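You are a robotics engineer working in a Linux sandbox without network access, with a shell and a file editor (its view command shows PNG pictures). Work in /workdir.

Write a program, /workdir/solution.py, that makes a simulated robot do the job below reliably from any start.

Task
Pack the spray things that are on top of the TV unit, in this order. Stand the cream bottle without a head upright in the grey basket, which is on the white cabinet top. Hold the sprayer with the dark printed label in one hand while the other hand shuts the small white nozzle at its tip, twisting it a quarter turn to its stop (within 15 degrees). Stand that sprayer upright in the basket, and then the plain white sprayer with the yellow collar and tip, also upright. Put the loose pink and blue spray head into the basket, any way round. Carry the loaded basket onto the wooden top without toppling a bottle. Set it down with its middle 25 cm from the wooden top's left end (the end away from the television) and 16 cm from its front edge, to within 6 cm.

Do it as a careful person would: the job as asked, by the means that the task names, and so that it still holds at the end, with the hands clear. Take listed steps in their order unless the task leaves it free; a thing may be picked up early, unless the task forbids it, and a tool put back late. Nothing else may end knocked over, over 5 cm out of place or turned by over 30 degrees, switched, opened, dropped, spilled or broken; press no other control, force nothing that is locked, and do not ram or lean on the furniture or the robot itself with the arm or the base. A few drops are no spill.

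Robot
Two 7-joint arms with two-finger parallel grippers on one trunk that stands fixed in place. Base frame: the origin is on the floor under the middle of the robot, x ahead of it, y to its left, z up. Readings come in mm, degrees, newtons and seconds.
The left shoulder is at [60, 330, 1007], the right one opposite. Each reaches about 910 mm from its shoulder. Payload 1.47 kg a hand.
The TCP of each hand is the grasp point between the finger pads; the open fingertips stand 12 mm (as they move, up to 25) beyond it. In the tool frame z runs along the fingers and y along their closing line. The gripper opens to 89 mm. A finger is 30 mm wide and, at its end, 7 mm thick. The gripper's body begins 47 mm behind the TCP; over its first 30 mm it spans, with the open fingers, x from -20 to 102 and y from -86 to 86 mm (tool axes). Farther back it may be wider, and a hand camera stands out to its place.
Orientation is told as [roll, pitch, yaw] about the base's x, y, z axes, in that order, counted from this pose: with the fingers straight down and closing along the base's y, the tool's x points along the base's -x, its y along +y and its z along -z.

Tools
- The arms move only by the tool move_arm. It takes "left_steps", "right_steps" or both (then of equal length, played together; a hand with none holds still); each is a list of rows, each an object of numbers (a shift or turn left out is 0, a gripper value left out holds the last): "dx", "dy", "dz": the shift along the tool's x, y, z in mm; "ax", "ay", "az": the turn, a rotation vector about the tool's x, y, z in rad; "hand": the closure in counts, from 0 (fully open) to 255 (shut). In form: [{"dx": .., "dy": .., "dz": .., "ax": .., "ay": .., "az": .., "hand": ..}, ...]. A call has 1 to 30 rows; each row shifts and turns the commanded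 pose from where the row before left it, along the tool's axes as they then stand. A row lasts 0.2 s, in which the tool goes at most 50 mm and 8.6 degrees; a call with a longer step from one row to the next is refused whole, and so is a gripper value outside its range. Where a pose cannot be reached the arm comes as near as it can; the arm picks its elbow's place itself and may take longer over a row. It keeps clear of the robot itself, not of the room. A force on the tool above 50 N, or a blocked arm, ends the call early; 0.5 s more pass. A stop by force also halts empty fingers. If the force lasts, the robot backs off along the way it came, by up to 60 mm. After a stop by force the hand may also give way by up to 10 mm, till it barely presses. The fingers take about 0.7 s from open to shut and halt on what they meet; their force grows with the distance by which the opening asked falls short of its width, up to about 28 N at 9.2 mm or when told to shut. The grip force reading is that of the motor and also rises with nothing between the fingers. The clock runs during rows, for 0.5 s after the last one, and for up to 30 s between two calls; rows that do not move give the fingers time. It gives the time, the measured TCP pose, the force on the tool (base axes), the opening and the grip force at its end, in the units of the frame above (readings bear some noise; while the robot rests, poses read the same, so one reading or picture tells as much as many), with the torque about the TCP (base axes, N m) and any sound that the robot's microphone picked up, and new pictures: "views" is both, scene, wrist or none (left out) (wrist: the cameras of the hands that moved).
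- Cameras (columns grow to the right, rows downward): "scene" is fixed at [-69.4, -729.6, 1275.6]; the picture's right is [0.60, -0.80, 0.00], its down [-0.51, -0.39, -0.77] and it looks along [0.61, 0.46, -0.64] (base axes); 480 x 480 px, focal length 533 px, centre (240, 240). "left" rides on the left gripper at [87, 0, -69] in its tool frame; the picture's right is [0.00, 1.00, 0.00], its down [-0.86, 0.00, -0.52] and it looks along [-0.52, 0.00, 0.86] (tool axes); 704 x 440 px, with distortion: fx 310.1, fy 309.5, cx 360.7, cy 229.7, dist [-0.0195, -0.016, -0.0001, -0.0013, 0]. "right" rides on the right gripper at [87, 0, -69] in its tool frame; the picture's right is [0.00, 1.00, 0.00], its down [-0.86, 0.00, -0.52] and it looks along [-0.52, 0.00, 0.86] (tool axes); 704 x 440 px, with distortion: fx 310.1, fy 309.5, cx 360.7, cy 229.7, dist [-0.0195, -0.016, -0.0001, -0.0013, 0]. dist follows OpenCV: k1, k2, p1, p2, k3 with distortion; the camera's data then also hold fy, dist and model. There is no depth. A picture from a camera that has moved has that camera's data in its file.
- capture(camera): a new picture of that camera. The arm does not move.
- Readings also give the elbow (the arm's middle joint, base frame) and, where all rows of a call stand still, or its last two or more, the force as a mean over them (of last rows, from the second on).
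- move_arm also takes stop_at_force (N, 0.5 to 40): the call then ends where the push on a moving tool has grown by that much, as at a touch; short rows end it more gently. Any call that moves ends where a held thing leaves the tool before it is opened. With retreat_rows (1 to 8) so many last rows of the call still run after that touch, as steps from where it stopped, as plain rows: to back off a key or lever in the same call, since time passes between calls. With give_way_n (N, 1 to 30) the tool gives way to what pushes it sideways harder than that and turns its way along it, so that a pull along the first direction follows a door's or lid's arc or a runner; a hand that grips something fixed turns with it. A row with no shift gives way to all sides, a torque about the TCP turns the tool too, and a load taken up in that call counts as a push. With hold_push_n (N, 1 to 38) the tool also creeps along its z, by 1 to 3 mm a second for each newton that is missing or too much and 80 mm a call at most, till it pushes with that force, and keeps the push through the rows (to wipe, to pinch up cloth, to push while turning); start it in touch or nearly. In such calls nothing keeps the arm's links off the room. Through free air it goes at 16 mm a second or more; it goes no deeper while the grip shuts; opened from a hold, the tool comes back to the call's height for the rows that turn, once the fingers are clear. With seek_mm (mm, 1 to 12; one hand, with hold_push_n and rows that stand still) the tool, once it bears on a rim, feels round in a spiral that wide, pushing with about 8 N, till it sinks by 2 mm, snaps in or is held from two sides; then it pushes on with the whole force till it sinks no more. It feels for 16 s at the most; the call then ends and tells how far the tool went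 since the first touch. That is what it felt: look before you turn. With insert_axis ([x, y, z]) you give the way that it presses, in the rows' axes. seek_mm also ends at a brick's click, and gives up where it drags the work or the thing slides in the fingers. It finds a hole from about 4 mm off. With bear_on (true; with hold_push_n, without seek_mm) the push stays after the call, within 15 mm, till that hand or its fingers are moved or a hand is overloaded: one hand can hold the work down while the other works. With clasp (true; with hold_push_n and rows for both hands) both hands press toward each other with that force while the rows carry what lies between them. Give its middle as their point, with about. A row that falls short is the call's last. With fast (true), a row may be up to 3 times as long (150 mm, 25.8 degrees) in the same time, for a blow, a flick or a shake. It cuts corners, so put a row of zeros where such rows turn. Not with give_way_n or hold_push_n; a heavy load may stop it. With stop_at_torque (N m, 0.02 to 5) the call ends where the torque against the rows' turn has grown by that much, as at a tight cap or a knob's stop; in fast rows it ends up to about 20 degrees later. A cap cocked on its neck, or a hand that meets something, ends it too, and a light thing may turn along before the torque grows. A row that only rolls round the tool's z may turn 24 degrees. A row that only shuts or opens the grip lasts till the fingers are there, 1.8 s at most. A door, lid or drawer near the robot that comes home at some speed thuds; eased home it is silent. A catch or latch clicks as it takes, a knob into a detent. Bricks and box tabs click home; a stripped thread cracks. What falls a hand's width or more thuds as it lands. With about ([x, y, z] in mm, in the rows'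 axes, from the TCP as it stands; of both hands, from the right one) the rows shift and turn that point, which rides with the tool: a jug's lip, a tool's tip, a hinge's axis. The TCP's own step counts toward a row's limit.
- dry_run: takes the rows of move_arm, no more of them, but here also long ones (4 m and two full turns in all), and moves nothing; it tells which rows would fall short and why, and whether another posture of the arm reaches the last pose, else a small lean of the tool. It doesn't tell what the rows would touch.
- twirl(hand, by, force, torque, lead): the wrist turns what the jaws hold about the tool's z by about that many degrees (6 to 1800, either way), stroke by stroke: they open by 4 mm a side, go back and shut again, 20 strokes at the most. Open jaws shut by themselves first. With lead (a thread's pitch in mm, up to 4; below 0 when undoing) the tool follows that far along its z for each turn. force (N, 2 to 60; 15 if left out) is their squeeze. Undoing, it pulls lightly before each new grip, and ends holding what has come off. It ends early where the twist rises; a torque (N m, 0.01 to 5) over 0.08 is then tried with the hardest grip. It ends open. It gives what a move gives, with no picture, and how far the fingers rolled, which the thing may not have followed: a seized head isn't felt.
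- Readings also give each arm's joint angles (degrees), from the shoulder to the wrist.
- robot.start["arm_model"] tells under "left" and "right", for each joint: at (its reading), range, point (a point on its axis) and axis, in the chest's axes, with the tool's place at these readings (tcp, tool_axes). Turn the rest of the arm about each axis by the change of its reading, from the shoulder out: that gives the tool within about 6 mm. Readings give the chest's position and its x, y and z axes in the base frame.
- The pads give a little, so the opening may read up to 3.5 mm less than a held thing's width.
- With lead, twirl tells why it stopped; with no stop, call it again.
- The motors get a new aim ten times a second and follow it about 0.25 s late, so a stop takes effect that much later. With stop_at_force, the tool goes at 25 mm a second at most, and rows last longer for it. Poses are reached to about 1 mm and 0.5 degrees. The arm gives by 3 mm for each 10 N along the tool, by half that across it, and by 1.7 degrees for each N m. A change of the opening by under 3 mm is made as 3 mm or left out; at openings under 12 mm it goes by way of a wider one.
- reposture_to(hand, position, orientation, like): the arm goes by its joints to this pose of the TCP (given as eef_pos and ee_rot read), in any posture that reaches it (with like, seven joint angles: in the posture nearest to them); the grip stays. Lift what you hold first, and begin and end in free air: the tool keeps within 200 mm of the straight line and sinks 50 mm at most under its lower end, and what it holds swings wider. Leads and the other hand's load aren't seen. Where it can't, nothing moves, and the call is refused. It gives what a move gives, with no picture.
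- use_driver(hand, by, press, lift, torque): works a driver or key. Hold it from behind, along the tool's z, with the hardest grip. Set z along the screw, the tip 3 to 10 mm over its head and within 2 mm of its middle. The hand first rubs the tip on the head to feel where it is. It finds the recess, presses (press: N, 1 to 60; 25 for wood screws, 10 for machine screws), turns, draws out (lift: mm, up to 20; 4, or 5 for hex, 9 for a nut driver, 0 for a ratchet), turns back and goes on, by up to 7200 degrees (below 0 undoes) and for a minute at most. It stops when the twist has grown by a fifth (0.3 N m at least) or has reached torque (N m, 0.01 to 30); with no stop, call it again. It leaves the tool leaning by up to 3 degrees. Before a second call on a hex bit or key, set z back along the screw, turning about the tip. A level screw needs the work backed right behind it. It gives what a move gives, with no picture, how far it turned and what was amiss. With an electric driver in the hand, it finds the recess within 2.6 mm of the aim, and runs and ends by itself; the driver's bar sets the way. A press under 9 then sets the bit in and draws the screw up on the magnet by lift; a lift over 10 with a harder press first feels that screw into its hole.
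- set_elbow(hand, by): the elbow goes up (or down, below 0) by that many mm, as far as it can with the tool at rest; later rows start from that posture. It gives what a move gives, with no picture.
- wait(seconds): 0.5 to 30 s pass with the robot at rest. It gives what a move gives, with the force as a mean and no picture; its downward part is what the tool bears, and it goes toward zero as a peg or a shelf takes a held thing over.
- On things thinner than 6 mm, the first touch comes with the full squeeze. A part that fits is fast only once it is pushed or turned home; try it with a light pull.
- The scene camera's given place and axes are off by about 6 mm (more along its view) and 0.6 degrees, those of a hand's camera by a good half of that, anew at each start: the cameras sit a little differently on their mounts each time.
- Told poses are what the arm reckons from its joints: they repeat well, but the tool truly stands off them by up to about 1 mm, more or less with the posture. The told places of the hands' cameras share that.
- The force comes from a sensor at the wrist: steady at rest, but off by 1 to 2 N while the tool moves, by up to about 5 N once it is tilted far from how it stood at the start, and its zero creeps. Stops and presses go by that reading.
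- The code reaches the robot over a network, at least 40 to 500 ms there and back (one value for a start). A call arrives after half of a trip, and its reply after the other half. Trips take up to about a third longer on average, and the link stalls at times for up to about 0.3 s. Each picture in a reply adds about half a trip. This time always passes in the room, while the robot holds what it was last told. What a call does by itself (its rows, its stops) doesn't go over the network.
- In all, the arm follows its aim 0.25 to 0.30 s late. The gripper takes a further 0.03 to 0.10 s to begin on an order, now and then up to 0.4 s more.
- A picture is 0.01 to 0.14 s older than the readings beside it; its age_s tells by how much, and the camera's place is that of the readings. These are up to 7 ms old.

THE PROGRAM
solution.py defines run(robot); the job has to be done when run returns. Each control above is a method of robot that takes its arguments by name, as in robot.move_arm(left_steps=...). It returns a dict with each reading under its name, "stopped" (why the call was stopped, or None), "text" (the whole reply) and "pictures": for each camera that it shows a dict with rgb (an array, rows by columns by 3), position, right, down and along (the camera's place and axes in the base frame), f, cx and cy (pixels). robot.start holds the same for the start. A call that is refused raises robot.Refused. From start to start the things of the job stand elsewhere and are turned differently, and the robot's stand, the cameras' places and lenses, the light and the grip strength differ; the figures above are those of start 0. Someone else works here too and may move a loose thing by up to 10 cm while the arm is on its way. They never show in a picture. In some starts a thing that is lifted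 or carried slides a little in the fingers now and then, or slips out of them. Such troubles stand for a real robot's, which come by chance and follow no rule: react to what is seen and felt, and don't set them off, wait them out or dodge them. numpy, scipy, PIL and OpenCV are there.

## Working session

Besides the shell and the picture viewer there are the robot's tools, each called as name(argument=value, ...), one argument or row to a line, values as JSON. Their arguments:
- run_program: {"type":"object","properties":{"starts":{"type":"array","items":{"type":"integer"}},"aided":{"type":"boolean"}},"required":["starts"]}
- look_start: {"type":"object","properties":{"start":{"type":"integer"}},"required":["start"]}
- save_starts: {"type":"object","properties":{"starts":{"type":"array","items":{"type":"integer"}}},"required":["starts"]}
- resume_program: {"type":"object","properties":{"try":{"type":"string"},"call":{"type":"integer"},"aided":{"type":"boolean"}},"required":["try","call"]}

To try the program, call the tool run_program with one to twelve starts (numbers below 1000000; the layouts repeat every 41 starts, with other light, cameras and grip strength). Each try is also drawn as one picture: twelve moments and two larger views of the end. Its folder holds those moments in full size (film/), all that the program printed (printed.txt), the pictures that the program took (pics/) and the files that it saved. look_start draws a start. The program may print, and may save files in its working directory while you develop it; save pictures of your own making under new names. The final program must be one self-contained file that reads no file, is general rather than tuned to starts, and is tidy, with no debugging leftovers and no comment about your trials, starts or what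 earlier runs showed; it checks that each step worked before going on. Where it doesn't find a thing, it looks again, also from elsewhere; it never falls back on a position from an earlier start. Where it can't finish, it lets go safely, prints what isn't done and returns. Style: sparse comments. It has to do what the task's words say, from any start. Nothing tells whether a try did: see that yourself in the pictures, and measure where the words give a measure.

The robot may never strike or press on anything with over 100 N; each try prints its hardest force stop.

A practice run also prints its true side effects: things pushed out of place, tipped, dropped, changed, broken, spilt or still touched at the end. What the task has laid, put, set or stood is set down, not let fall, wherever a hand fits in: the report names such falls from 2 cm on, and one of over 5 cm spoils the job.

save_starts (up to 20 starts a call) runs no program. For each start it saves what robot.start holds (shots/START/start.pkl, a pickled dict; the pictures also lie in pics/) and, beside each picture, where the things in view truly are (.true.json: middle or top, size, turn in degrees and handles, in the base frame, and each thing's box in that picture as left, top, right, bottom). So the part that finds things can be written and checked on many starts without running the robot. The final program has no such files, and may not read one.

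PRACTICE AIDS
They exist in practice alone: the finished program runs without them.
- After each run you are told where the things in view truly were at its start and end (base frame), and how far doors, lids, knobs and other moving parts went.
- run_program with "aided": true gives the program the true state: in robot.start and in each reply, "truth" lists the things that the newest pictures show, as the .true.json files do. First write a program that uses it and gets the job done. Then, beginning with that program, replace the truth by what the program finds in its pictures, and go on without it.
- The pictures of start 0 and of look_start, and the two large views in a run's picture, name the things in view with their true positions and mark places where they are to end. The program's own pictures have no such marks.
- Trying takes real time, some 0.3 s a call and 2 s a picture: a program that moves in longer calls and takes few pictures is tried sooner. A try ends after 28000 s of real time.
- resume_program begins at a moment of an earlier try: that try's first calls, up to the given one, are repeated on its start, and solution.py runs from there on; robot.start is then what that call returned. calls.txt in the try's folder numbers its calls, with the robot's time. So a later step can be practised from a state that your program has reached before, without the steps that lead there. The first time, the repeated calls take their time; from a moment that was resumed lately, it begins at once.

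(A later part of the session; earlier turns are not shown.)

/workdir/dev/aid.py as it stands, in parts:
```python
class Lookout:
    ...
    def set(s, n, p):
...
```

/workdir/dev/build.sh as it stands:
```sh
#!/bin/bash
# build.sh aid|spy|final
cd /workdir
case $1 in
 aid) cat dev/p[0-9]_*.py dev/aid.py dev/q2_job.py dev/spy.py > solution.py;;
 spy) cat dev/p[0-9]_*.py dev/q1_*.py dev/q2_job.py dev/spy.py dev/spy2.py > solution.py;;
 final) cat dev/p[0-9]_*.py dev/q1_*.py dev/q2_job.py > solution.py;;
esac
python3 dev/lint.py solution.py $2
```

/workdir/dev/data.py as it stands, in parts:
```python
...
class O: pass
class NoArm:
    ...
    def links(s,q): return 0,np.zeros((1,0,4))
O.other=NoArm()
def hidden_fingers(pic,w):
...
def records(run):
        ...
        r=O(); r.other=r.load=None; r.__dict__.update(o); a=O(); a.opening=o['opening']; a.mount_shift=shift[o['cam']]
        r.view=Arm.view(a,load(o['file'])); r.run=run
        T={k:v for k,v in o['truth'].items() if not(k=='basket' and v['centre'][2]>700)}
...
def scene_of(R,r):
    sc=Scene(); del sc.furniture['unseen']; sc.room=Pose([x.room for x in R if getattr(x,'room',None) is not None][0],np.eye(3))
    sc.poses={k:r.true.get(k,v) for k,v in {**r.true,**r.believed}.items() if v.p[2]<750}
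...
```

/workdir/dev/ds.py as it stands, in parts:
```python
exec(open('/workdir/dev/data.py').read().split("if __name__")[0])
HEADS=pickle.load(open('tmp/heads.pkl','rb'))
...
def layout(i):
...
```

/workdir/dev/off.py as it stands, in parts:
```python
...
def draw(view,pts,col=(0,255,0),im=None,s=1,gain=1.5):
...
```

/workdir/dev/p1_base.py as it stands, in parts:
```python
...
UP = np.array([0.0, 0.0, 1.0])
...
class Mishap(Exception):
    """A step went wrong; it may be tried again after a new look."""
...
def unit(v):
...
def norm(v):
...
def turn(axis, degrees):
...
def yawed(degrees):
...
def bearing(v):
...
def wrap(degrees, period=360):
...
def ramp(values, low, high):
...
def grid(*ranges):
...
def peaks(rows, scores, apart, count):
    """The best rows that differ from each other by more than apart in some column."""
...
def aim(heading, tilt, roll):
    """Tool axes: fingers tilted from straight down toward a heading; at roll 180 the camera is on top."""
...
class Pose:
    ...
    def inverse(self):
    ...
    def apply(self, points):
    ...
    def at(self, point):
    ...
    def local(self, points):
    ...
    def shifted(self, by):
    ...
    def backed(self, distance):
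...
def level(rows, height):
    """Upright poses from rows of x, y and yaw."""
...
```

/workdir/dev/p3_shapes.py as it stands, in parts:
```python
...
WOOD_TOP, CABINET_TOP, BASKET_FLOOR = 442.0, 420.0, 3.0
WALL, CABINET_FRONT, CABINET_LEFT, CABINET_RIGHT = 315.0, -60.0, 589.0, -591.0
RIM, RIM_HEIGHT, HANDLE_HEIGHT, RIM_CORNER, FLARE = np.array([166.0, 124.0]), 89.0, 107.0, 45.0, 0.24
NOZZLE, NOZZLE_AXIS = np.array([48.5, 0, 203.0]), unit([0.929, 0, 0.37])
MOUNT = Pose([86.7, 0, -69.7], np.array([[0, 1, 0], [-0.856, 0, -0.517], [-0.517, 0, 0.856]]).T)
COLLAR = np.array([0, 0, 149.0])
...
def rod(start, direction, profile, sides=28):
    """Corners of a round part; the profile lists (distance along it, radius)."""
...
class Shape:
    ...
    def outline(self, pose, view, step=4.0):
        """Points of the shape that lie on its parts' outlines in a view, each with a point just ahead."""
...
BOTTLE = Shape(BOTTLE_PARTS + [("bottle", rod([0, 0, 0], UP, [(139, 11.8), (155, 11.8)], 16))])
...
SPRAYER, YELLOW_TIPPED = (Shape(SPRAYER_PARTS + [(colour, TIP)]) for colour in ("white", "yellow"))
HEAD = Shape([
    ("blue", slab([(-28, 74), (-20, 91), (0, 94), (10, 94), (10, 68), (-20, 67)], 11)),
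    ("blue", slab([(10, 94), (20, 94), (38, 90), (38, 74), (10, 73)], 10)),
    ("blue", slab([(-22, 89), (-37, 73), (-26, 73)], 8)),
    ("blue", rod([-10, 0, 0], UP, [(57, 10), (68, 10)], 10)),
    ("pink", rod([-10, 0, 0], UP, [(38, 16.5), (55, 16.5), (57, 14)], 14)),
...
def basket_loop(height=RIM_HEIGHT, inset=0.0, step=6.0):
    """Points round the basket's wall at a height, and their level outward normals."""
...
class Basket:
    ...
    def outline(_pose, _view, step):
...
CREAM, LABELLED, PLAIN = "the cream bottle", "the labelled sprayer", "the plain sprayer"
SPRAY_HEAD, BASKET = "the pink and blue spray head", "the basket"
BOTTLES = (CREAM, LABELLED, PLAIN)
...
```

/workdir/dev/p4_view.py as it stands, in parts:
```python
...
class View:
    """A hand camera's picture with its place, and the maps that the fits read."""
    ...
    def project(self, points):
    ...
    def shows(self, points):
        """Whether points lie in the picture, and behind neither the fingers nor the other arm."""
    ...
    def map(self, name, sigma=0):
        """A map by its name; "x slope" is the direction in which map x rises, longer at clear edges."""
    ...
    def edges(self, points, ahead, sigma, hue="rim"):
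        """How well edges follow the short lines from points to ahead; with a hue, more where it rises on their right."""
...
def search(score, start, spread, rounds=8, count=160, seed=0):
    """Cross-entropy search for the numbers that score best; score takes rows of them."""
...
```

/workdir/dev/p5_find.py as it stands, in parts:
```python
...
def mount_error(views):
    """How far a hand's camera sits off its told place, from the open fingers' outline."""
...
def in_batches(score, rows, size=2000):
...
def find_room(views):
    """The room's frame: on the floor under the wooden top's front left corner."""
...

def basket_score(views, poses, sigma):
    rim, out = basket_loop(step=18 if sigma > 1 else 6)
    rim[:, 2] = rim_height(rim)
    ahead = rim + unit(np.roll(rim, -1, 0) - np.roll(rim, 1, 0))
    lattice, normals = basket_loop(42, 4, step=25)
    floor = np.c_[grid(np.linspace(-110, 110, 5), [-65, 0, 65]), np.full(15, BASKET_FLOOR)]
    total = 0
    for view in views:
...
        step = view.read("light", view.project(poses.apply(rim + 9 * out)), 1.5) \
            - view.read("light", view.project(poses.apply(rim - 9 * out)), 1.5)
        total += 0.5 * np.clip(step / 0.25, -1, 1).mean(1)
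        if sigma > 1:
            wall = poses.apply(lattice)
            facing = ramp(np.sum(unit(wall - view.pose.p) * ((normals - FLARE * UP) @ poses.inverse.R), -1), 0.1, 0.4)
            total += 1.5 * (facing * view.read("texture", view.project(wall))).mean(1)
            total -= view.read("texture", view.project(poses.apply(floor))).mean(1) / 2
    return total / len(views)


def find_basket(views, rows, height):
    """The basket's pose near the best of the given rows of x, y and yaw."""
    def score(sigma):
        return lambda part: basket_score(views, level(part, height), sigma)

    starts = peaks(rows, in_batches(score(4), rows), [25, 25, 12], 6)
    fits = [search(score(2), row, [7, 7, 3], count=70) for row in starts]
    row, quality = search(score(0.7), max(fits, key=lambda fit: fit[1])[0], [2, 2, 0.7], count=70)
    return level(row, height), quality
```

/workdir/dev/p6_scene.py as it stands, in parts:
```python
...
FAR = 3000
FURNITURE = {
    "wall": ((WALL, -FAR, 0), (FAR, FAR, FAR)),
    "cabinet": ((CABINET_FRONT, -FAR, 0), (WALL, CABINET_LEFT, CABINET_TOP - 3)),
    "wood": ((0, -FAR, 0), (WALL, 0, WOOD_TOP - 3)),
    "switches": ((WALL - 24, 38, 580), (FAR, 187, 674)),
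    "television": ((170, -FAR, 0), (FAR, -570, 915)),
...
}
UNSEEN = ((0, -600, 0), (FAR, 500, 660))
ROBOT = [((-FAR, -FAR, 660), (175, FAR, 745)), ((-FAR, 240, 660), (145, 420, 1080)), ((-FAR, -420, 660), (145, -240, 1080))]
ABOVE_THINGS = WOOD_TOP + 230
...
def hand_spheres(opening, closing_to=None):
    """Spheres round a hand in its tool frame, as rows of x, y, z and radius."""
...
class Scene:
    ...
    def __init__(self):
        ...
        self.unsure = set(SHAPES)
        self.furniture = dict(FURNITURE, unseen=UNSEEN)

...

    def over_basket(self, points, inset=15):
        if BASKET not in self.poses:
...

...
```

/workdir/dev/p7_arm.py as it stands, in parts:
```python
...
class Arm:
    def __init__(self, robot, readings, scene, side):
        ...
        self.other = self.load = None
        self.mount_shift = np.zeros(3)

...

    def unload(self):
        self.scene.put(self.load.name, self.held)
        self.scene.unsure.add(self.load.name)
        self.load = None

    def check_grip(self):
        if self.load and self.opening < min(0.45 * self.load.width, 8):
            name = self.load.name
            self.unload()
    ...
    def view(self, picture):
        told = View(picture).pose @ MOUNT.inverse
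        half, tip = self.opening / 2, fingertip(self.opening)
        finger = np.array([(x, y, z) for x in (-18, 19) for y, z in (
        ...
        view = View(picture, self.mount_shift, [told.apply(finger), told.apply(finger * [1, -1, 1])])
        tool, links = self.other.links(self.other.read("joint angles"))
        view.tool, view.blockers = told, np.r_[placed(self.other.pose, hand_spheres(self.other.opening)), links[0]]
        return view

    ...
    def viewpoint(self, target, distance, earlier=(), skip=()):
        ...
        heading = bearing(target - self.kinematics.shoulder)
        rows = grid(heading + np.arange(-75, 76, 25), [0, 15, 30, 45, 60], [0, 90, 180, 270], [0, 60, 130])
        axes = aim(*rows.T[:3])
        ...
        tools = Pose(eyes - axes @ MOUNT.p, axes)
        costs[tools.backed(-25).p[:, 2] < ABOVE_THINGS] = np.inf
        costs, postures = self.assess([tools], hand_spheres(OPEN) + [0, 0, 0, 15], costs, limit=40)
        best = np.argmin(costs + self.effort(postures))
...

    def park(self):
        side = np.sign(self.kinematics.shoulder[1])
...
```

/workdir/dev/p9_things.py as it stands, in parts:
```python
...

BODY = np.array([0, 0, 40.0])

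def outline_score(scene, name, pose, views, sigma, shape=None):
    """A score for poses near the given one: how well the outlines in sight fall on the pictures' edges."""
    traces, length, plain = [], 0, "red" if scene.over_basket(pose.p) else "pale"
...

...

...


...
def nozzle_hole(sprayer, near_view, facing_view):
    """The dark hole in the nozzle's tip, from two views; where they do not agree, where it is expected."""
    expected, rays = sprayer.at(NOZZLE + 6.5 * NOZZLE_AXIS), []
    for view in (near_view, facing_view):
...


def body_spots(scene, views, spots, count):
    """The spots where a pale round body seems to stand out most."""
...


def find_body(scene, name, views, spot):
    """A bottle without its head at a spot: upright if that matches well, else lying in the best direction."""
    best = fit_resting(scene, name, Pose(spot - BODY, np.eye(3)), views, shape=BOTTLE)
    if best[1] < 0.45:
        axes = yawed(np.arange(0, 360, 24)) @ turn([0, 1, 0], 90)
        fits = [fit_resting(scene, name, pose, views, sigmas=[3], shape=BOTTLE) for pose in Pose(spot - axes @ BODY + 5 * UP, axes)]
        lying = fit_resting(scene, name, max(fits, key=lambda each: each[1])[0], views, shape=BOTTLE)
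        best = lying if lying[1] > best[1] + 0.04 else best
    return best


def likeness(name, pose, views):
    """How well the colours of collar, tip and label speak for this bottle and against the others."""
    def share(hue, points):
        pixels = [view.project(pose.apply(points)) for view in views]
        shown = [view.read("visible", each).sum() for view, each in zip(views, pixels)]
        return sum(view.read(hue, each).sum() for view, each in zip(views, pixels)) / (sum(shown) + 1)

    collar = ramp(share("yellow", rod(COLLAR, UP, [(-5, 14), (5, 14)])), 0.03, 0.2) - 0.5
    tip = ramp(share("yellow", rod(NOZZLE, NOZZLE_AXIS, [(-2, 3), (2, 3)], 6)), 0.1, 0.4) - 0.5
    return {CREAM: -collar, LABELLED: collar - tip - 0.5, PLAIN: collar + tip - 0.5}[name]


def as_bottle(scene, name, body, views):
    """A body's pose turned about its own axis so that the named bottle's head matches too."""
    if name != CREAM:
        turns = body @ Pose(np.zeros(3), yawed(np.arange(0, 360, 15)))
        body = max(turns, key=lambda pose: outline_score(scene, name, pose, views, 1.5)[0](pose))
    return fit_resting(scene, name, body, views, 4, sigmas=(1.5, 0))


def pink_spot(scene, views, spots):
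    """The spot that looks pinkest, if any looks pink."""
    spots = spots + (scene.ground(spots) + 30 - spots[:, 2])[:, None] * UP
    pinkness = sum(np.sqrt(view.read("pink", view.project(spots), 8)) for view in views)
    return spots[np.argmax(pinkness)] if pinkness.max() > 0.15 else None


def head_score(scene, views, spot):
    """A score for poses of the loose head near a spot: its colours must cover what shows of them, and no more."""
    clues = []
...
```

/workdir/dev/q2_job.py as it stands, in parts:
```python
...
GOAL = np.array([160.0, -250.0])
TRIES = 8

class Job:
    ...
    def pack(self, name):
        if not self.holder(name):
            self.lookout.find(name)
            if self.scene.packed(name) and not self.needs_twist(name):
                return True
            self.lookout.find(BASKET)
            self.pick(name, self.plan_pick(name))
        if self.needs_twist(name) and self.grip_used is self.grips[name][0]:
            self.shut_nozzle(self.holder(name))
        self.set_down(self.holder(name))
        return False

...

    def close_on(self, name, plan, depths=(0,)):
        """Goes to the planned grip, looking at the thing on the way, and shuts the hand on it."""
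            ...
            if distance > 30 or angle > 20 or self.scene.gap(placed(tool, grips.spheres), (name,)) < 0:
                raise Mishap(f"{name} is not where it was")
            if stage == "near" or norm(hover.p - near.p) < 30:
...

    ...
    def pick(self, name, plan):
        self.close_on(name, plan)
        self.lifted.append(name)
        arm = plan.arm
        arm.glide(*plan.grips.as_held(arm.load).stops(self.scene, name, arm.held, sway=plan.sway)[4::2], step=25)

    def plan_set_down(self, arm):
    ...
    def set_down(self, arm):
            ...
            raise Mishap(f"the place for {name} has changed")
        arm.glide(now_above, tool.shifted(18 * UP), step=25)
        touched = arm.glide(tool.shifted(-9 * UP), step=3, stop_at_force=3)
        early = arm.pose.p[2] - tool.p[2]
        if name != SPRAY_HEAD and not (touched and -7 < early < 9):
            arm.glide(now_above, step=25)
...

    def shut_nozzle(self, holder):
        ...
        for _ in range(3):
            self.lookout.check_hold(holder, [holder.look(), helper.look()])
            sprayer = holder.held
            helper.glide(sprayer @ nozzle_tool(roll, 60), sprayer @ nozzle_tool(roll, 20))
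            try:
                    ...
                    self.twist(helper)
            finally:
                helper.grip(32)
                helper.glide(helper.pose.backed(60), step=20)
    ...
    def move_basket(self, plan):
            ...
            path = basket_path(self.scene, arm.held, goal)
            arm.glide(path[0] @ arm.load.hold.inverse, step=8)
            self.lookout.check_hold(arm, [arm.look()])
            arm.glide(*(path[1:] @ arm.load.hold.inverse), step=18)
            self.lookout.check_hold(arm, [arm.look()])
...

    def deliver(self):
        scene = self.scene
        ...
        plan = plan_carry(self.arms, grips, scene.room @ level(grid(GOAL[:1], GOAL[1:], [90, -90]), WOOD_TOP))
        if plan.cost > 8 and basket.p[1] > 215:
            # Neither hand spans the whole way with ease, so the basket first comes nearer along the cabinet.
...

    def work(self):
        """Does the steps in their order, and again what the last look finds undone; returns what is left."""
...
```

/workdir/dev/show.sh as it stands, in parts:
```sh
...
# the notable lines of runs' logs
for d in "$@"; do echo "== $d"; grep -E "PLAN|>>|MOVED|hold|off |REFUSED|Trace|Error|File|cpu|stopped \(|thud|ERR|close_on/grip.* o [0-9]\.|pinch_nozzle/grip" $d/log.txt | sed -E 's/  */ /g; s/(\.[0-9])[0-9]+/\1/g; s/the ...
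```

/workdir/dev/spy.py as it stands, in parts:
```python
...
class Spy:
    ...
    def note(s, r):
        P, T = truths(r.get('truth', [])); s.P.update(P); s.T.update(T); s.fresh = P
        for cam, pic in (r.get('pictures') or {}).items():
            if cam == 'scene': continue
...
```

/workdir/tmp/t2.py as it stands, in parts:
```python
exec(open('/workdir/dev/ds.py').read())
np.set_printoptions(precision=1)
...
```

```bash
cd /workdir && python3 - <<'E'
s=open('dev/p9_things.py').read()
old=s[s.index('def find_body('):s.index('def pink_spot(')]
new='''def find_body(scene, name, views, spot):
    """A bottle without its head at a spot: upright if that matches well, else leaning or lying."""
    best = fit_resting(scene, name, Pose(spot - BODY, np.eye(3)), views, shape=BOTTLE)
    if best[1] < 0.5:
        heading, tilt = grid(np.arange(0, 360, 24), [45, 90]).T
        axes = yawed(heading) @ turn([0, 1, 0], tilt)
        poses = Pose(spot - axes @ BODY + 5 * UP, axes)
        poses = sorted(poses, key=lambda pose: -outline_score(scene, name, pose, views, 6, BOTTLE)[0](pose))
        fallen = max((fit_resting(scene, name, pose, views, 12, shape=BOTTLE) for pose in poses[:4]), key=lambda each: each[1])
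        best = fallen if fallen[1] > best[1] + 0.08 and fallen[0].tilt > 12 else best
    return best


def colour_votes(pose, views):
    """Whether a sprayer's collar and tip would be yellow at this pose: 1 for yes, -1 for no, 0 out of sight."""
    votes = []
    for part, enough in ((rod(COLLAR, UP, [(-5, 14), (5, 14)]), 0.2), (rod(NOZZLE, NOZZLE_AXIS, [(-2, 3), (2, 3)], 6), 0.4)):
        points = pose.apply(part)
        yellow = np.concatenate([view.read("yellow", view.project(points))[view.shows(points)] for view in views])
        votes.append(2 * ramp(yellow.mean(), enough / 5, enough) - 1 if len(yellow) > len(part) / 2 else 0)
    return votes


def find_bottles(scene, views, spots, names):
    """Poses for those of the named bottles that the views show."""
    for name in BOTTLES:
        if name in scene.poses:
            spots = spots[norm((spots - scene.poses[name].at(BODY))[:, :2]) > 70]
    found = {}
    for spot in body_spots(scene, views, spots, len(names) + 3):
        body, quality = find_body(scene, names[0], views, spot)
        if quality < 0.3 or outline_score(scene, names[0], body, views, 0, BOTTLE)[1] < 220:
            continue
        turns = body @ Pose(np.zeros(3), yawed(np.arange(0, 360, 15)))
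        sprayer = max(turns, key=lambda pose: outline_score(scene, LABELLED, pose, views, 1.5)[0](pose))
        collar, tip = colour_votes(sprayer, views)
        name = CREAM if collar < -0.3 else None if collar < 0.3 or abs(tip) < 0.3 else PLAIN if tip > 0 else LABELLED
        if name in names:
            pose, quality = fit_resting(scene, name, body if name == CREAM else sprayer, views, 4, sigmas=(1.5, 0))
            if quality > found.get(name, (None, 0.36))[1]:
                found[name] = pose, quality
    return {name: pose for name, (pose, _) in found.items()}


'''
s=s.replace(old,new)
open('dev/p9_things.py','w').write(s)

s=open('dev/p6_scene.py').read()
s=s.replace("UNSEEN = ((0, -600, 0), (FAR, 500, 660))","UNSEEN = ((0, -600, 0), (FAR, 500, 650))").replace("dict(FURNITURE, unseen=UNSEEN)","dict(FURNITURE)")
s=s.replace("    def over_basket(self",'''    def spots(self, step):
        """Points all over the two tops."""
        return self.room.apply(grid(np.arange(CABINET_FRONT, WALL, step), np.arange(CABINET_RIGHT, CABINET_LEFT, step), [0]))

    def over_basket(self''')
open('dev/p6_scene.py','w').write(s)

s=open('dev/p7_arm.py').read()
s=s.replace("self.mount_shift = np.zeros(3)","self.mount_shift, self.finger_views = np.zeros(3), []")
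s=s.replace('''        told = View(picture).pose @ MOUNT.inverse
''','''        plain = View(picture)
        if self.opening > OPEN - 0.5 and len(self.finger_views) < 3:
            self.finger_views.append(plain)
            self.mount_shift = mount_error(self.finger_views)
        told = plain.pose @ MOUNT.inverse
''')
s=s.replace('''        tool, links = self.other.links(self.other.read("joint angles"))
        view.tool, view.blockers = told, np.r_[placed(self.other.pose, hand_spheres(self.other.opening)), links[0]]
''','''        links = self.other.links(self.other.read("joint angles"))[1][0]
        view.blockers = np.r_[placed(self.other.pose, hand_spheres(self.other.opening)), links]
''')
s=s.replace("[0, 90, 180, 270], [0, 60, 130])","[0, 90, 180, 270], [0, 30, 70, 130])")
s=s.replace("        costs[tools.backed(-25).p[:, 2] < ABOVE_THINGS] = np.inf\n","")
old=s[s.index("    def park(self):"):]
new='''    def rise(self):
        """Takes a hand that is down among the things straight up."""
        lacking = ABOVE_THINGS - self.pose.backed(-25).p[2]
        if lacking > 15:
            self.glide(self.pose.shifted(lacking * UP))

    def park(self):
        side = np.sign(self.kinematics.shoulder[1])
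        axes = yawed(np.arange(-90, 91, 15)) @ self.pose.R if self.load else aim([15 * side], 10, 180)
        homes = Pose([390, 420 * side, 860], axes)
        if norm(self.pose.p - homes.p[0]) > 40:
            self.rise()
            postures, strain = self.kinematics.postures(homes)
            best = np.argmin(strain + self.effort(postures))
            self.travel(homes[best], postures[best])
'''
s=s.replace(old,new)
s=s.replace('''    def unload(self):
        self.scene.put(self.load.name, self.held)
        self.scene.unsure.add(self.load.name)
''','''    def unload(self):
        name, pose = self.load.name, self.held
        if name != SPRAY_HEAD and pose.tilt < 20:
            ground = self.scene.surface(pose.p) if name == BASKET else self.scene.ground(pose.p)
            pose = level([*pose.p[:2], bearing(pose.R[:, 0])], ground)
        self.scene.put(name, pose)
        self.scene.unsure.add(name)
''')
open('dev/p7_arm.py','w').write(s)
E
cat > dev/q1_lookout.py <<'E'


# ---------------------------------------------------------------- looking

SURVEY = [(170, 170), (140, -130), (140, -400)]
CORNERS = [(260, 60), (260, 260), (60, 400), (30, 60), (260, -250), (30, -300)]
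LEAST_MATCH = {CREAM: 0.33, LABELLED: 0.33, PLAIN: 0.33, SPRAY_HEAD: 0.4, BASKET: 0.4}


class Lookout:
    """Keeps the scene in line with what the hands' cameras see."""

    def __init__(self, scene, arms):
        self.scene, self.arms = scene, arms
        self.first_views = [arm.view(arm.readings["pictures"][arm.side]) for arm in arms]
        self.head_views, self.watched = [], set(SHAPES)

    def look_at(self, target, distance, earlier=(), skip=()):
        """A view of a point by the free hand best placed for it, keeping above things that may be anywhere."""
        self.scene.furniture["unseen"] = UNSEEN
        try:
            cost, tool, posture, arm = min(((*arm.viewpoint(target, distance, earlier, skip), arm)
                                            for arm in self.arms if not arm.load), key=lambda option: option[0])
            if cost == np.inf:
                raise Mishap("no hand can get a view")
            if norm(arm.other.pose.p - tool.p) < 330:
                arm.other.park()
            arm.rise()
            arm.travel(tool, posture)
        finally:
            del self.scene.furniture["unseen"]
        return arm.look()

    def survey(self):
        scene, views = self.scene, list(self.first_views)
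        scene.room, quality = find_room(views)
        for spot in SURVEY + CORNERS:
            if spot in SURVEY or quality < 1:
                views.append(self.look_at(scene.room.at([*spot, WOOD_TOP]), 500))
                scene.room, quality = find_room(views)
        if quality < 1:
            raise Mishap("the furniture is not to be seen")
        for name in (BASKET, *BOTTLES, SPRAY_HEAD):
            if name in scene.unsure and not self.detect(name, views) and name != SPRAY_HEAD:
                self.find(name)
        return True

    def detect(self, name, views):
        """Searches the views for a thing, and tells whether it was found."""
        scene = self.scene
        if name == BASKET:
            pose, quality = find_basket(scene, views, scene.spots(14), np.arange(0, 180, 7.5))
            found = {name: pose} if quality > LEAST_MATCH[name] else {}
        elif name == SPRAY_HEAD:
            found = self.study_head(views)
        else:
            held = [arm.load.name for arm in self.arms if arm.load]
            missing = [each for each in BOTTLES if each not in scene.poses and each not in held]
            found = find_bottles(scene, views, scene.spots(8), missing)
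        for each, pose in found.items():
            scene.put(each, pose)
        return name in found

    def study_head(self, views):
        """Looks at the pinkest spot from several sides till the loose head's pose is clear."""
        scene, close = self.scene, []
        spot = pink_spot(scene, views, scene.spots(6))
        while spot is not None and len(close) < 4:
            close.append(self.look_at(spot, 330, close))
            spot = pink_spot(scene, close, scene.spots(6))
            if spot is not None and len(close) > 1:
                pose, quality = find_head(scene, close, spot)
                if quality > (0.48 if len(close) < 4 else 0.35):
                    self.head_views = close
                    return {SPRAY_HEAD: pose}
        return {}

    def find(self, name):
        """Makes sure of a thing: from where a hand is, then from round its last place, then all over the tops."""
        scene, views = self.scene, []
        if name not in scene.unsure:
            return
        targets = [scene.room.at([*spot, WOOD_TOP]) for spot in SURVEY + CORNERS]
        if name in scene.poses:
            last = scene.poses[name].at(BODY)
            if self.follow(name, min(self.arms, key=lambda arm: norm(arm.pose.p - last)).look()):
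                return
            targets = [last, last] + sorted(targets, key=lambda target: norm(target - last))
            if name != BASKET:
                del scene.poses[name]
        for target in targets:
            views.append(self.look_at(target, 430, views[-1:], (BASKET,) * (name == BASKET)))
            if (len(views) > 1 or name not in BOTTLES) and self.detect(name, views[-3:]):
                return
        raise Mishap(f"{name} is nowhere to be seen")

    def find_all(self):
        for name in SHAPES:
            if name in self.scene.poses:
                self.find(name)

    def match(self, name, view):
        """A thing's pose and how well it matches in one view, near where it is believed to be; None out of sight."""
        scene, believed = self.scene, self.scene.poses[name]
        if outline_score(scene, name, believed, [view], 0)[1] < 240:
            return None
        best = fit_resting(scene, name, believed, [view])
        if name == BASKET and best[1] < 0.56:
            spots = believed.p + grid(*[np.arange(-112, 113, 14)] * 2, [0])
            other = find_basket(scene, [view], spots, bearing(believed.R[:, 0]) + np.arange(-30, 31, 7.5))
            best = other if other[1] > best[1] + 0.08 else best
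        return best

    def follow(self, name, view):
        """Updates a thing's pose from one view. False if it is gone, None if its place is out of sight."""
        match = self.match(name, view)
        if match is None or match[1] < LEAST_MATCH[name]:
            return match and False
        pose = match[0]
        if name == SPRAY_HEAD and self.head_views:
            joint, quality = fit_resting(self.scene, name, pose, [view, view, *self.head_views], 3)
            if quality > LEAST_MATCH[name] and norm(joint.p - pose.p) < 6:
                pose = joint
        self.scene.put(name, pose)
        return True

    def confirm(self, name, view):
        """Checks that a thing and those round it still are where they were."""
        if self.follow(name, view) is False:
            self.scene.unsure.add(name)
            raise Mishap(f"{name} is not where it was")
        for other in sorted(self.watched.intersection(self.scene.poses) - {name}):
            pose, quality = self.match(other, view) or (self.scene.poses[other], 1)
            if quality < LEAST_MATCH[other] - 0.08 or norm(pose.p - self.scene.poses[other].p) > 20:
                self.watched.remove(other)
                self.scene.unsure.add(other)
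                raise Mishap(f"{other} seems to have moved")

    def check_hold(self, arm, views):
        """Finds how a thing sits in a hand; it then counts as hiding what lies behind it in these views."""
        pose, quality = fit_held(self.scene, arm.load, arm.pose, views)
        if quality > 0.28:
            arm.load.hold = arm.pose.inverse @ pose
        for view in views:
            view.blockers = np.r_[view.blockers, placed(arm.held, arm.load.spheres + [0, 0, 0, 10])]

    def check_nozzle(self, holder):
        views = [holder.look(), holder.other.look()]
        self.check_hold(holder, views)
        return holder.held.shifted(nozzle_hole(holder.held, *views) - holder.held.at(NOZZLE_HOLE))

    def review(self):
        view = self.look_at(self.scene.poses[BASKET].at(BODY), 430, skip=tuple(SHAPES))
        self.scene.unsure.update(name for name in reversed(SHAPES) if not self.follow(name, view))
        self.find_all()
        return True
E
python3 - <<'E'
s=open('/workdir/dev/p9_things.py').read()
s=s.replace("sprayer.at(NOZZLE + 6.5 * NOZZLE_AXIS)","sprayer.at(NOZZLE_HOLE)").replace("BODY = np.array([0, 0, 40.0])","BODY, NOZZLE_HOLE = np.array([0, 0, 40.0]), NOZZLE + 7 * NOZZLE_AXIS")
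p5=open('/workdir/dev/p5_find.py').read()
basket=p5[p5.index('def basket_score'):]
open('/workdir/dev/p5_find.py','w').write(p5[:p5.index('def basket_score')].rstrip()+'\n')
new='''def basket_score(views, poses, sigma):
    """How well the rim, the lattice wall and the plain floor of the basket match at these poses."""
    rim, ahead, _ = Basket.outline(None, None, 18)
    out = np.cross(ahead - rim, UP)
    lattice, normals = basket_loop(42, 4, step=25)
    floor = grid(np.linspace(-110, 110, 5), [-65, 0, 65], [BASKET_FLOOR])
    total, wall = 0, poses.apply(lattice)
    for view in views:
        total += 2 * view.edges(poses.apply(rim), poses.apply(ahead), sigma).mean(1)
        outer, inner = (view.read("light", view.project(poses.apply(rim + by * out)), 1.5) for by in (9, -9))
        total += 0.5 * np.clip((outer - inner) / 0.25, -1, 1).mean(1)
        facing = ramp(np.sum(unit(wall - view.pose.p) * ((normals - FLARE * UP) @ poses.inverse.R), -1), 0.1, 0.4)
        total += 1.5 * (facing * view.read("texture", view.project(wall))).mean(1)
        total -= view.read("texture", view.project(poses.apply(floor))).mean(1) / 2
    return total


def find_basket(scene, views, spots, yaws):
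    """The basket's pose near the best of the given spots and yaws."""
    def posed(rows):
        return level(rows, scene.surface(rows))

    spots = spots[scene.room.local(spots)[:, 0] < WALL - RIM[1] + 15]
    rows = np.c_[np.repeat(spots[:, :2], len(yaws), 0), np.tile(yaws, len(spots))]
    starts = peaks(rows, in_batches(lambda part: basket_score(views, posed(part), 5), rows), [25, 25, 12], 6)
    fits = [search(lambda part: basket_score(views, posed(part), 2), row, [8, 8, 4], count=70) for row in starts]
    row = max(fits, key=lambda each: each[1])[0]
    if BASKET in scene.poses:
        before = bearing(scene.poses[BASKET].R[:, 0])
        row[2] = before + wrap(row[2] - before, 180)
    return fit_resting(scene, BASKET, posed(row), views, 3, sigmas=(1.2, 0))


'''
s=s.replace("def body_spots(",new+"def body_spots(")
open('/workdir/dev/p9_things.py','w').write(s)

s=open('/workdir/dev/q2_job.py').read()
s=s.replace('''        if not self.holder(name):
            self.lookout.find(name)
            if self.scene.packed(name) and not self.needs_twist(name):
                return True
            self.lookout.find(BASKET)
''','''        self.lookout.find_all()
        if not self.holder(name):
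            self.lookout.find(name)
            if self.scene.packed(name) and not self.needs_twist(name):
                return True
''')
s=s.replace("def close_on(self, name, plan, depths=(0,)):","def close_on(self, name, plan):")
s=s.replace('''        self.lifted.append(name)
''','''        self.lifted.append(name)
        if name == SPRAY_HEAD:
            self.lookout.head_views = []
''')
s=s.replace("tool.shifted(18 * UP), step=25)","tool.shifted(30 * UP), step=25)").replace("arm.glide(tool.shifted(-9 * UP), step=3","arm.glide(tool.shifted(-14 * UP), step=3").replace("not (touched and -7 < early < 9)","not (touched and early < 27)")
s=s.replace('''            self.lookout.check_hold(holder, [holder.look(), helper.look()])
            sprayer = holder.held
''','''            sprayer = self.lookout.check_nozzle(holder)
''')
old=s[s.index("            arm.glide(path[0] @ arm.load.hold.inverse, step=8)"):s.index("        finally:\n            self.lower(arm, plan.grips)")]
new='''            arm.glide(path[0] @ arm.load.hold.inverse, step=8)
            arm.glide(*(path[1:] @ arm.load.hold.inverse), step=18)
'''
s=s.replace(old,new)
s=s.replace('''        self.lookout.find(BASKET)
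        basket = scene.room.inverse @ scene.poses[BASKET]
        if norm(basket.p[:2] - GOAL) < 30:
            return True
''','''        self.lookout.find_all()
        if self.delivered():
            return True
''').replace("plan.cost > 8 and basket.p[1] > 215","plan.cost > 8 and scene.room.local(scene.poses[BASKET].p)[1] > 215")
s=s.replace('''    def deliver(self):''','''    def delivered(self):
        return BASKET in self.scene.poses and norm(self.scene.room.local(self.scene.poses[BASKET].p)[:2] - GOAL) < 30

    def deliver(self):''')
old=s[s.index("    def work(self):"):]
new='''    def undone(self):
        known = set(self.scene.poses) - self.scene.unsure
        left = [f"packing {name}" for name in PACKING if name not in known or not self.scene.packed(name)]
        return left + ["shutting the nozzle"] * (not self.nozzle_shut) + ["carrying the basket"] * (not self.delivered())

    def work(self):
        """Does the steps in their order, and again where the last look finds one undone."""
        self.repeat(self.lookout.survey)
        for _ in range(3):
            for name in PACKING:
                self.repeat(self.pack, name)
            self.repeat(self.deliver)
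            self.repeat(self.lookout.review)
            if not self.undone():
                return


def run(robot):
    job = Job(robot)
    for stage in (job.work, job.tidy_up):
        try:
            stage()
        except Mishap as mishap:
            print(f"Stopping: {mishap}.")
    left = job.undone()
    print("Not done: " + ", ".join(left) + "." if left else "All done.")
'''
s=s.replace(old,new).replace("TRIES = 8","PACKING = (*BOTTLES, SPRAY_HEAD)\nTRIES = 8")
open('/workdir/dev/q2_job.py','w').write(s)

s=open('/workdir/dev/p3_shapes.py').read()
s=s.replace("SHAPES = {CREAM: BOTTLE, LABELLED: SPRAYER, PLAIN: YELLOW_TIPPED, SPRAY_HEAD: HEAD, BASKET: Basket}","SHAPES = {BASKET: Basket, CREAM: BOTTLE, LABELLED: SPRAYER, PLAIN: YELLOW_TIPPED, SPRAY_HEAD: HEAD}")
open('/workdir/dev/p3_shapes.py','w').write(s)
s=open('/workdir/dev/q1_lookout.py').read()
s=s.replace("self.scene.unsure.update(name for name in reversed(SHAPES) if not self.follow(name, view))","self.scene.unsure.update([name for name in SHAPES if not self.follow(name, view)])")
open('/workdir/dev/q1_lookout.py','w').write(s)

s=open('/workdir/dev/data.py').read()
s=s.replace("O.other=NoArm()","O.other=NoArm(); O.finger_views=[0]*3").replace("del sc.furniture['unseen']; ","").replace("; r.run=run","; r.run=run; r.view.tool=View(load(o['file'])).pose@MOUNT.inverse")
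open('/workdir/dev/data.py','w').write(s)
s=open('/workdir/dev/ds.py').read()
s=s.replace("del sc.furniture['unseen']; ","")
open('/workdir/dev/ds.py','w').write(s)
E
cat > tmp/s1.py <<'E'
exec(open('/workdir/dev/ds.py').read())
np.set_printoptions(precision=0)
for i in map(int,sys.argv[1:]):
    V,P,true=layout(i); t=time.time(); sc=Scene(); sc.room,q=find_room(V); out='room q%.2f e%d'%(q,norm(sc.room.p-true.room.p))
    b,q=find_basket(sc,V,sc.spots(14),np.arange(0,180,7.5)); sc.put(BASKET,b); out+=' | B q%.2f e%d %.0fs'%(q,norm(b.p-P[BASKET].p),time.time()-t)
    F=find_bottles(sc,V,sc.spots(8),list(BOTTLES))
    for n in BOTTLES: out+=' | %s '%n[4:7]+('--' if n not in F else '?' if n not in P else '%d/%d t%d'%(norm(F[n].p-P[n].p),P[n].gap(F[n])[1]*(n!=CREAM),F[n].tilt))
    s=pink_spot(sc,V,sc.spots(6)); out+=' | H '+('--' if s is None else '%d'%norm(s-P[SPRAY_HEAD].at([5,0,66])) if SPRAY_HEAD in P else '?')
    print(i,out,'%.0fs'%(time.time()-t),flush=True)
E
(python3 tmp/s1.py $(seq 0 19) > tmp/o1 2>&1 &  python3 tmp/s1.py $(seq 20 39) > tmp/o2 2>&1; wait); cat tmp/o1 tmp/o2
```

```text
0 room q3.11 e4 | B q0.57 e4 4s | cre 2/0 t0 | lab 5/3 t0 | pla -- | H 21 10s
1 room q2.83 e1 | B q0.51 e4 5s | cre 4/0 t0 | lab 3/1 t0 | pla -- | H 8 10s
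2 room q2.91 e5 | B q0.58 e3 4s | cre 0/0 t0 | lab 0/0 t0 | pla -- | H 39 10s
3 room q3.81 e5 | B q0.59 e3 4s | cre 5/0 t0 | lab 174/19 t0 | pla -- | H 4 12s
4 room q3.15 e3 | B q0.51 e2 4s | cre 2/0 t0 | lab 2/0 t0 | pla -- | H 5 9s
5 room q3.54 e4 | B q0.61 e2 4s | cre 5/0 t0 | lab 3/0 t0 | pla -- | H 38 10s
6 room q3.54 e4 | B q0.47 e5 4s | cre 2/0 t0 | lab 4/0 t0 | pla -- | H 12 9s
7 room q2.95 e2 | B q0.59 e1 4s | cre 1/0 t0 | lab 1/2 t0 | pla -- | H 23 8s
8 room q3.94 e2 | B q0.52 e3 4s | cre 2/0 t0 | lab 1/0 t0 | pla -- | H 8 10s
9 room q3.98 e1 | B q0.55 e2 4s | cre 2/0 t0 | lab 3/0 t0 | pla -- | H 22 10s
10 room q3.55 e1 | B q0.57 e4 4s | cre 1/0 t0 | lab 1/0 t0 | pla 2/0 t0 | H 30 9s
11 room q4.42 e3 | B q0.52 e4 4s | cre 5/0 t0 | lab 4/1 t0 | pla 5/0 t0 | H 11 9s
12 room q3.14 e7 | B q0.57 e3 4s | cre 444/0 t45 | lab 4/0 t0 | pla -- | H 24 11s
13 room q3.79 e3 | B q0.52 e2 4s | cre 1/0 t0 | lab 2/0 t0 | pla -- | H 408 9s
14 room q2.94 e1 | B q0.57 e3 4s | cre 2/0 t0 | lab 1/0 t0 | pla -- | H 15 10s
15 room q2.59 e31 | B q0.63 e1 5s | cre 1/0 t0 | lab 1/1 t0 | pla -- | H 17 9s
16 room q2.99 e4 | B q0.57 e1 4s | cre 2/0 t0 | lab 3/0 t0 | pla -- | H 24 8s
17 room q3.93 e3 | B q0.61 e3 4s | cre 3/0 t0 | lab 4/2 t0 | pla -- | H 27 8s
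18 room q2.89 e6 | B q0.60 e4 4s | cre 1/0 t0 | lab 3/0 t0 | pla -- | H 18 9s
19 room q2.52 e4 | B q0.56 e2 4s | cre 4/0 t0 | lab 4/0 t0 | pla -- | H 10 9s
20 room q3.02 e6 | B q0.52 e1 5s | cre 3/0 t0 | lab 4/1 t0 | pla -- | H 17 10s
21 room q4.31 e6 | B q0.55 e2 5s | cre 2/0 t0 | lab 1/0 t0 | pla -- | H 6 11s
22 room q2.96 e3 | B q0.58 e5 4s | cre 3/0 t0 | lab 176/22 t0 | pla -- | H 27 8s
23 room q2.92 e0 | B q0.59 e3 4s | cre 1/0 t0 | lab 1/0 t0 | pla -- | H 24 10s
24 room q2.50 e2 | B q0.59 e2 4s | cre 3/0 t0 | lab 174/161 t0 | pla -- | H 22 10s
25 room q3.99 e2 | B q0.51 e1 5s | cre 363/0 t47 | lab 3/1 t0 | pla -- | H 40 11s
26 room q3.25 e2 | B q0.48 e10 4s | cre 2/0 t0 | lab 2/0 t0 | pla -- | H 24 10s
27 room q3.41 e2 | B q0.49 e0 4s | cre 2/0 t0 | lab 2/0 t0 | pla -- | H 17 9s
28 room q3.80 e3 | B q0.55 e2 4s | cre 6/0 t0 | lab 2/0 t0 | pla -- | H 85 12s
29 room q3.69 e3 | B q0.57 e2 5s | cre 5/0 t0 | lab 172/168 t0 | pla -- | H 29 12s
30 room q3.71 e4 | B q0.60 e1 4s | cre 5/0 t0 | lab 3/0 t0 | pla -- | H 13 9s
31 room q4.20 e1 | B q0.56 e1 4s | cre 1/0 t0 | lab 1/0 t0 | pla -- | H 4 9s
32 room q4.01 e1 | B q0.62 e1 4s | cre 2/0 t0 | lab 2/0 t0 | pla -- | H 29 9s
33 room q3.99 e2 | B q0.58 e2 4s | cre 3/0 t0 | lab 3/0 t0 | pla -- | H 22 9s
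34 room q3.42 e1 | B q0.58 e1 4s | cre 1/0 t0 | lab 1/0 t0 | pla -- | H 48 8s
35 room q3.54 e3 | B q0.57 e3 5s | cre 0/0 t0 | lab 1/0 t0 | pla -- | H 29 10s
36 room q3.18 e4 | B q0.55 e3 4s | cre 1/0 t0 | lab 1/0 t0 | pla -- | H 12 9s
37 room q4.32 e2 | B q0.62 e3 4s | cre 2/0 t0 | lab 1/0 t0 | pla -- | H 13 9s
38 room q2.88 e1 | B q0.57 e3 4s | cre 3/0 t0 | lab 3/0 t0 | pla -- | H 29 8s
39 room q3.38 e4 | B q0.58 e3 4s | cre 2/0 t0 | lab 1/0 t0 | pla -- | H 8 8s
```

```bash
cd /workdir && cat > tmp/s2.py <<'E'
exec(open('/workdir/dev/ds.py').read())
ims=[]
for i in (12,25,13):
    V,P,true=layout(i); sc=Scene(); sc.room=true.room; sc.put(BASKET,P[BASKET])
    if i==13:
        s=pink_spot(sc,V,sc.spots(6))
        for v in V:
            im=draw(v,s+grid([-20,20],[-20,20],[0]),gain=215/np.percentile(v.rgb,98)); im[v.map('pink')>.3]=(255,0,0); ims.append(im)
    else:
        p=find_bottles(sc,V,sc.spots(8),list(BOTTLES))[CREAM]
        print(fit_resting(sc,CREAM,p,V)[1],outline_score(sc,CREAM,p,V,0)[1],fit_resting(sc,CREAM,P[CREAM],V)[1])
        for v in V: ims.append(draw(v,p.apply(BOTTLE.outline(p,v,2)[0]),gain=215/np.percentile(v.rgb,98)))
tile([cv2.resize(x,None,fx=.75,fy=.75) for x in ims[::2]+ims[1::2]],3)
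E
python3 tmp/s2.py
```

```text
0.48948115363716693 1008 0.4862802255428339
0.42158781087720426 608 0.4475978297996991
```

View /workdir/tmp/m.png

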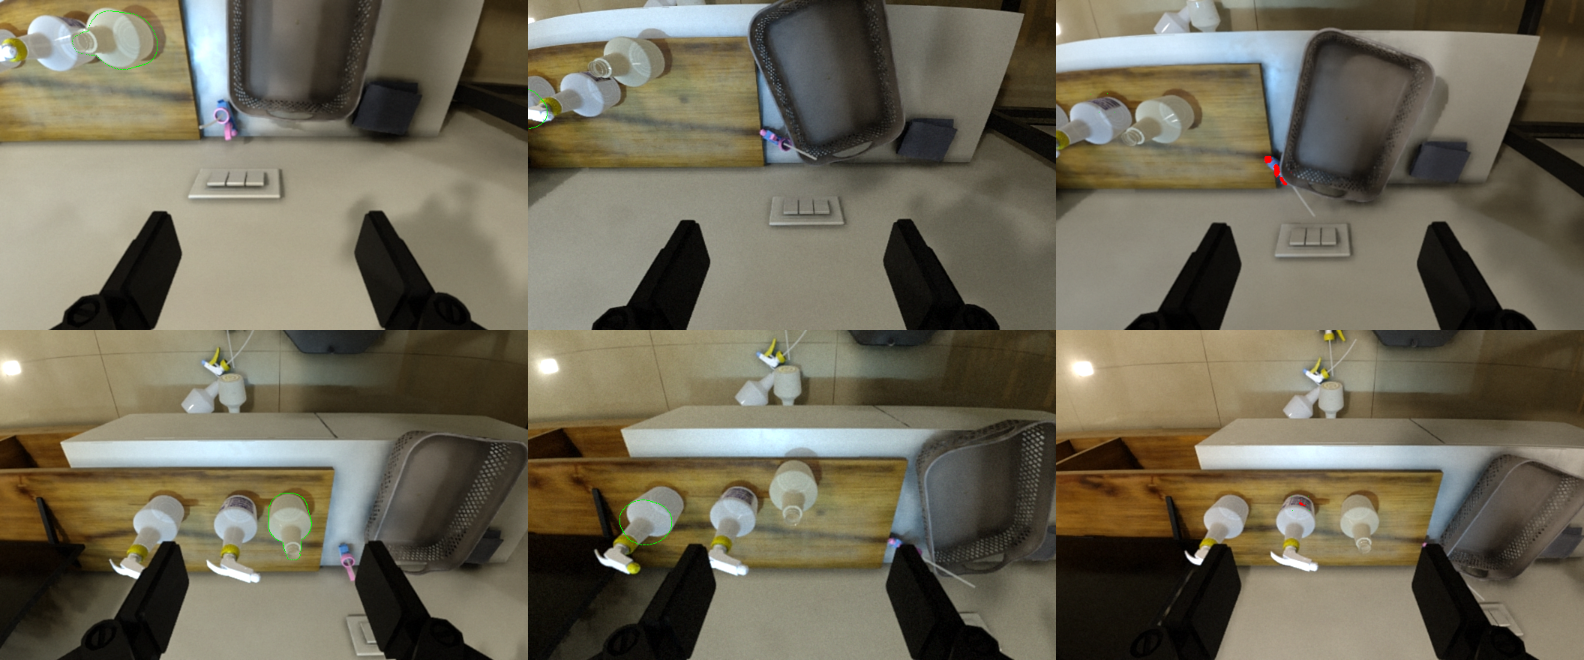

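```bash
cd /workdir && python3 - <<'E'
s=open('dev/p9_things.py').read()
s=s.replace("    if best[1] < 0.5:\n","    if best[1] < 0.42:\n").replace("best[1] + 0.08 and fallen","best[1] + 0.12 and fallen")
s=s.replace('''        sprayer = max(turns, key=lambda pose: outline_score(scene, LABELLED, pose, views, 1.5)[0](pose))
''','''        scores = [outline_score(scene, LABELLED, pose, views, 1.5) for pose in turns]
        sprayer = turns[np.argmax([score(pose) * length for pose, (score, length) in zip(turns, scores)])]
''')
s=s.replace('''            if quality > found.get(name, (None, 0.36))[1]:
                found[name] = pose, quality
''','''            quality += 0.1 * (pose.tilt < 1)
            if quality > found.get(name, (None, 0.44))[1]:
                found[name] = pose, quality
''')
s=s.replace('''    pinkness = sum(np.sqrt(view.read("pink", view.project(spots), 8)) for view in views)
''','''    pinkness = np.zeros(len(spots))
    for view in views:
        pink = np.sqrt(view.read("pink", view.project(spots), 8))
        # A label's print may look pink too, so what lies behind a bottle does not count.
        pinkness[pink > 0.05] += pink[pink > 0.05] * ~scene.hides(view.pose.p, spots[pink > 0.05], (BASKET, *FURNITURE))
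''')
open('dev/p9_things.py','w').write(s)
s=open('dev/spy.py').read()
s=s.replace("P, T = truths(r.get('truth', [])); s.P","P, T = truths([t for t in r.get('truth', []) if not (t['name'] == 'basket' and t['centre'][2] > 700)]); s.P")
s=s.replace("s.fresh = P\n","s.fresh = P if r.get('pictures') else s.fresh\n        if s.job is None: Spy.it = s\n")
open('dev/spy.py','w').write(s)
E
cat > dev/spy2.py <<'E'
def err(name, pose):
    t = Spy.it.P.get(name)
    if name == SPRAY_HEAD and 'pink and blue spray head' in Spy.it.T: return 'e%.1f t%d' % (norm(pose.p - Spy.it.T['pink and blue spray head']['centre']), pose.tilt) + ('/%d' % pose.gap(t)[1] if t is not None else '')
    if t is None: return 'at %s t%d' % (pose.p, pose.tilt)
    return 'e%.1f' % norm(pose.p - t.p) + ('/%d' % abs(wrap(pose.gap(t)[1], 180 if name == BASKET else 360)) if name != CREAM else '') + (' t%d' % pose.tilt if pose.tilt > 1 else '')
def short(n): return n.split()[1][:4]
def wrapped(owner, name, after):
    f = owner[name] if isinstance(owner, dict) else getattr(owner, name)
    def g(*a, **k):
        r = f(*a, **k); after(r, *a); return r
    owner.__setitem__(name, g) if isinstance(owner, dict) else setattr(owner, name, g)
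wrapped(Lookout, 'match', lambda r, s, n, v: r and log('   match', short(n), 'q%.2f' % r[1], err(n, r[0]), 'moved %.0f' % norm(r[0].p - s.scene.poses[n].p)))
wrapped(Lookout, 'detect', lambda r, s, n, v: log('   DETECT', short(n), r, *[short(k) + ' ' + err(k, p) for k, p in s.scene.poses.items()]))
wrapped(globals(), 'find_head', lambda r, *a: log('   DETECT head q%.2f' % r[1], err(SPRAY_HEAD, r[0])))
wrapped(globals(), 'find_room', lambda r, *a: log('   room q%.2f' % r[1], r[0].p, r[0].p[:2] - (np.array(Spy.it.T['wooden tv unit top']['top'])[:2] + [-160, 281]) if 'wooden tv unit top' in Spy.it.T else ''))
wrapped(globals(), 'fit_held', lambda r, sc, l, t, v: log('   hold', short(l.name), 'q%.2f' % r[1], err(l.name, r[0]), 'change', np.array(r[0].gap(t @ l.hold))))
wrapped(globals(), 'nozzle_hole', lambda r, p, *a: log('   hold hole', r - p.at(NOZZLE_HOLE)))
E
sed -i 's/PLAN|>>|/PLAN|DETECT|>>|/' dev/show.sh; dev/build.sh spy; sed -i 's/(s, robot):\n//' dev/spy.py; python3 tmp/s1.py 3 12 13 22 24 25 29
```

```text
3 room q3.81 e5 | B q0.59 e3 5s | cre 5/0 t0 | lab 174/19 t0 | pla -- | H 4 13s
12 room q3.14 e7 | B q0.57 e3 5s | cre 2/0 t0 | lab 4/0 t0 | pla -- | H 24 11s
13 room q3.79 e3 | B q0.52 e2 4s | cre 1/0 t0 | lab 2/0 t0 | pla -- | H 408 10s
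22 room q2.96 e3 | B q0.58 e5 6s | cre 3/0 t0 | lab 176/22 t0 | pla -- | H 27 10s
24 room q2.50 e2 | B q0.59 e2 6s | cre 3/0 t0 | lab 174/161 t0 | pla -- | H 22 12s
25 room q3.99 e2 | B q0.51 e1 5s | cre 363/0 t47 | lab 3/1 t0 | pla -- | H 40 13s
29 room q3.69 e3 | B q0.57 e2 6s | cre 5/0 t0 | lab 172/168 t0 | pla -- | H 29 14s
```

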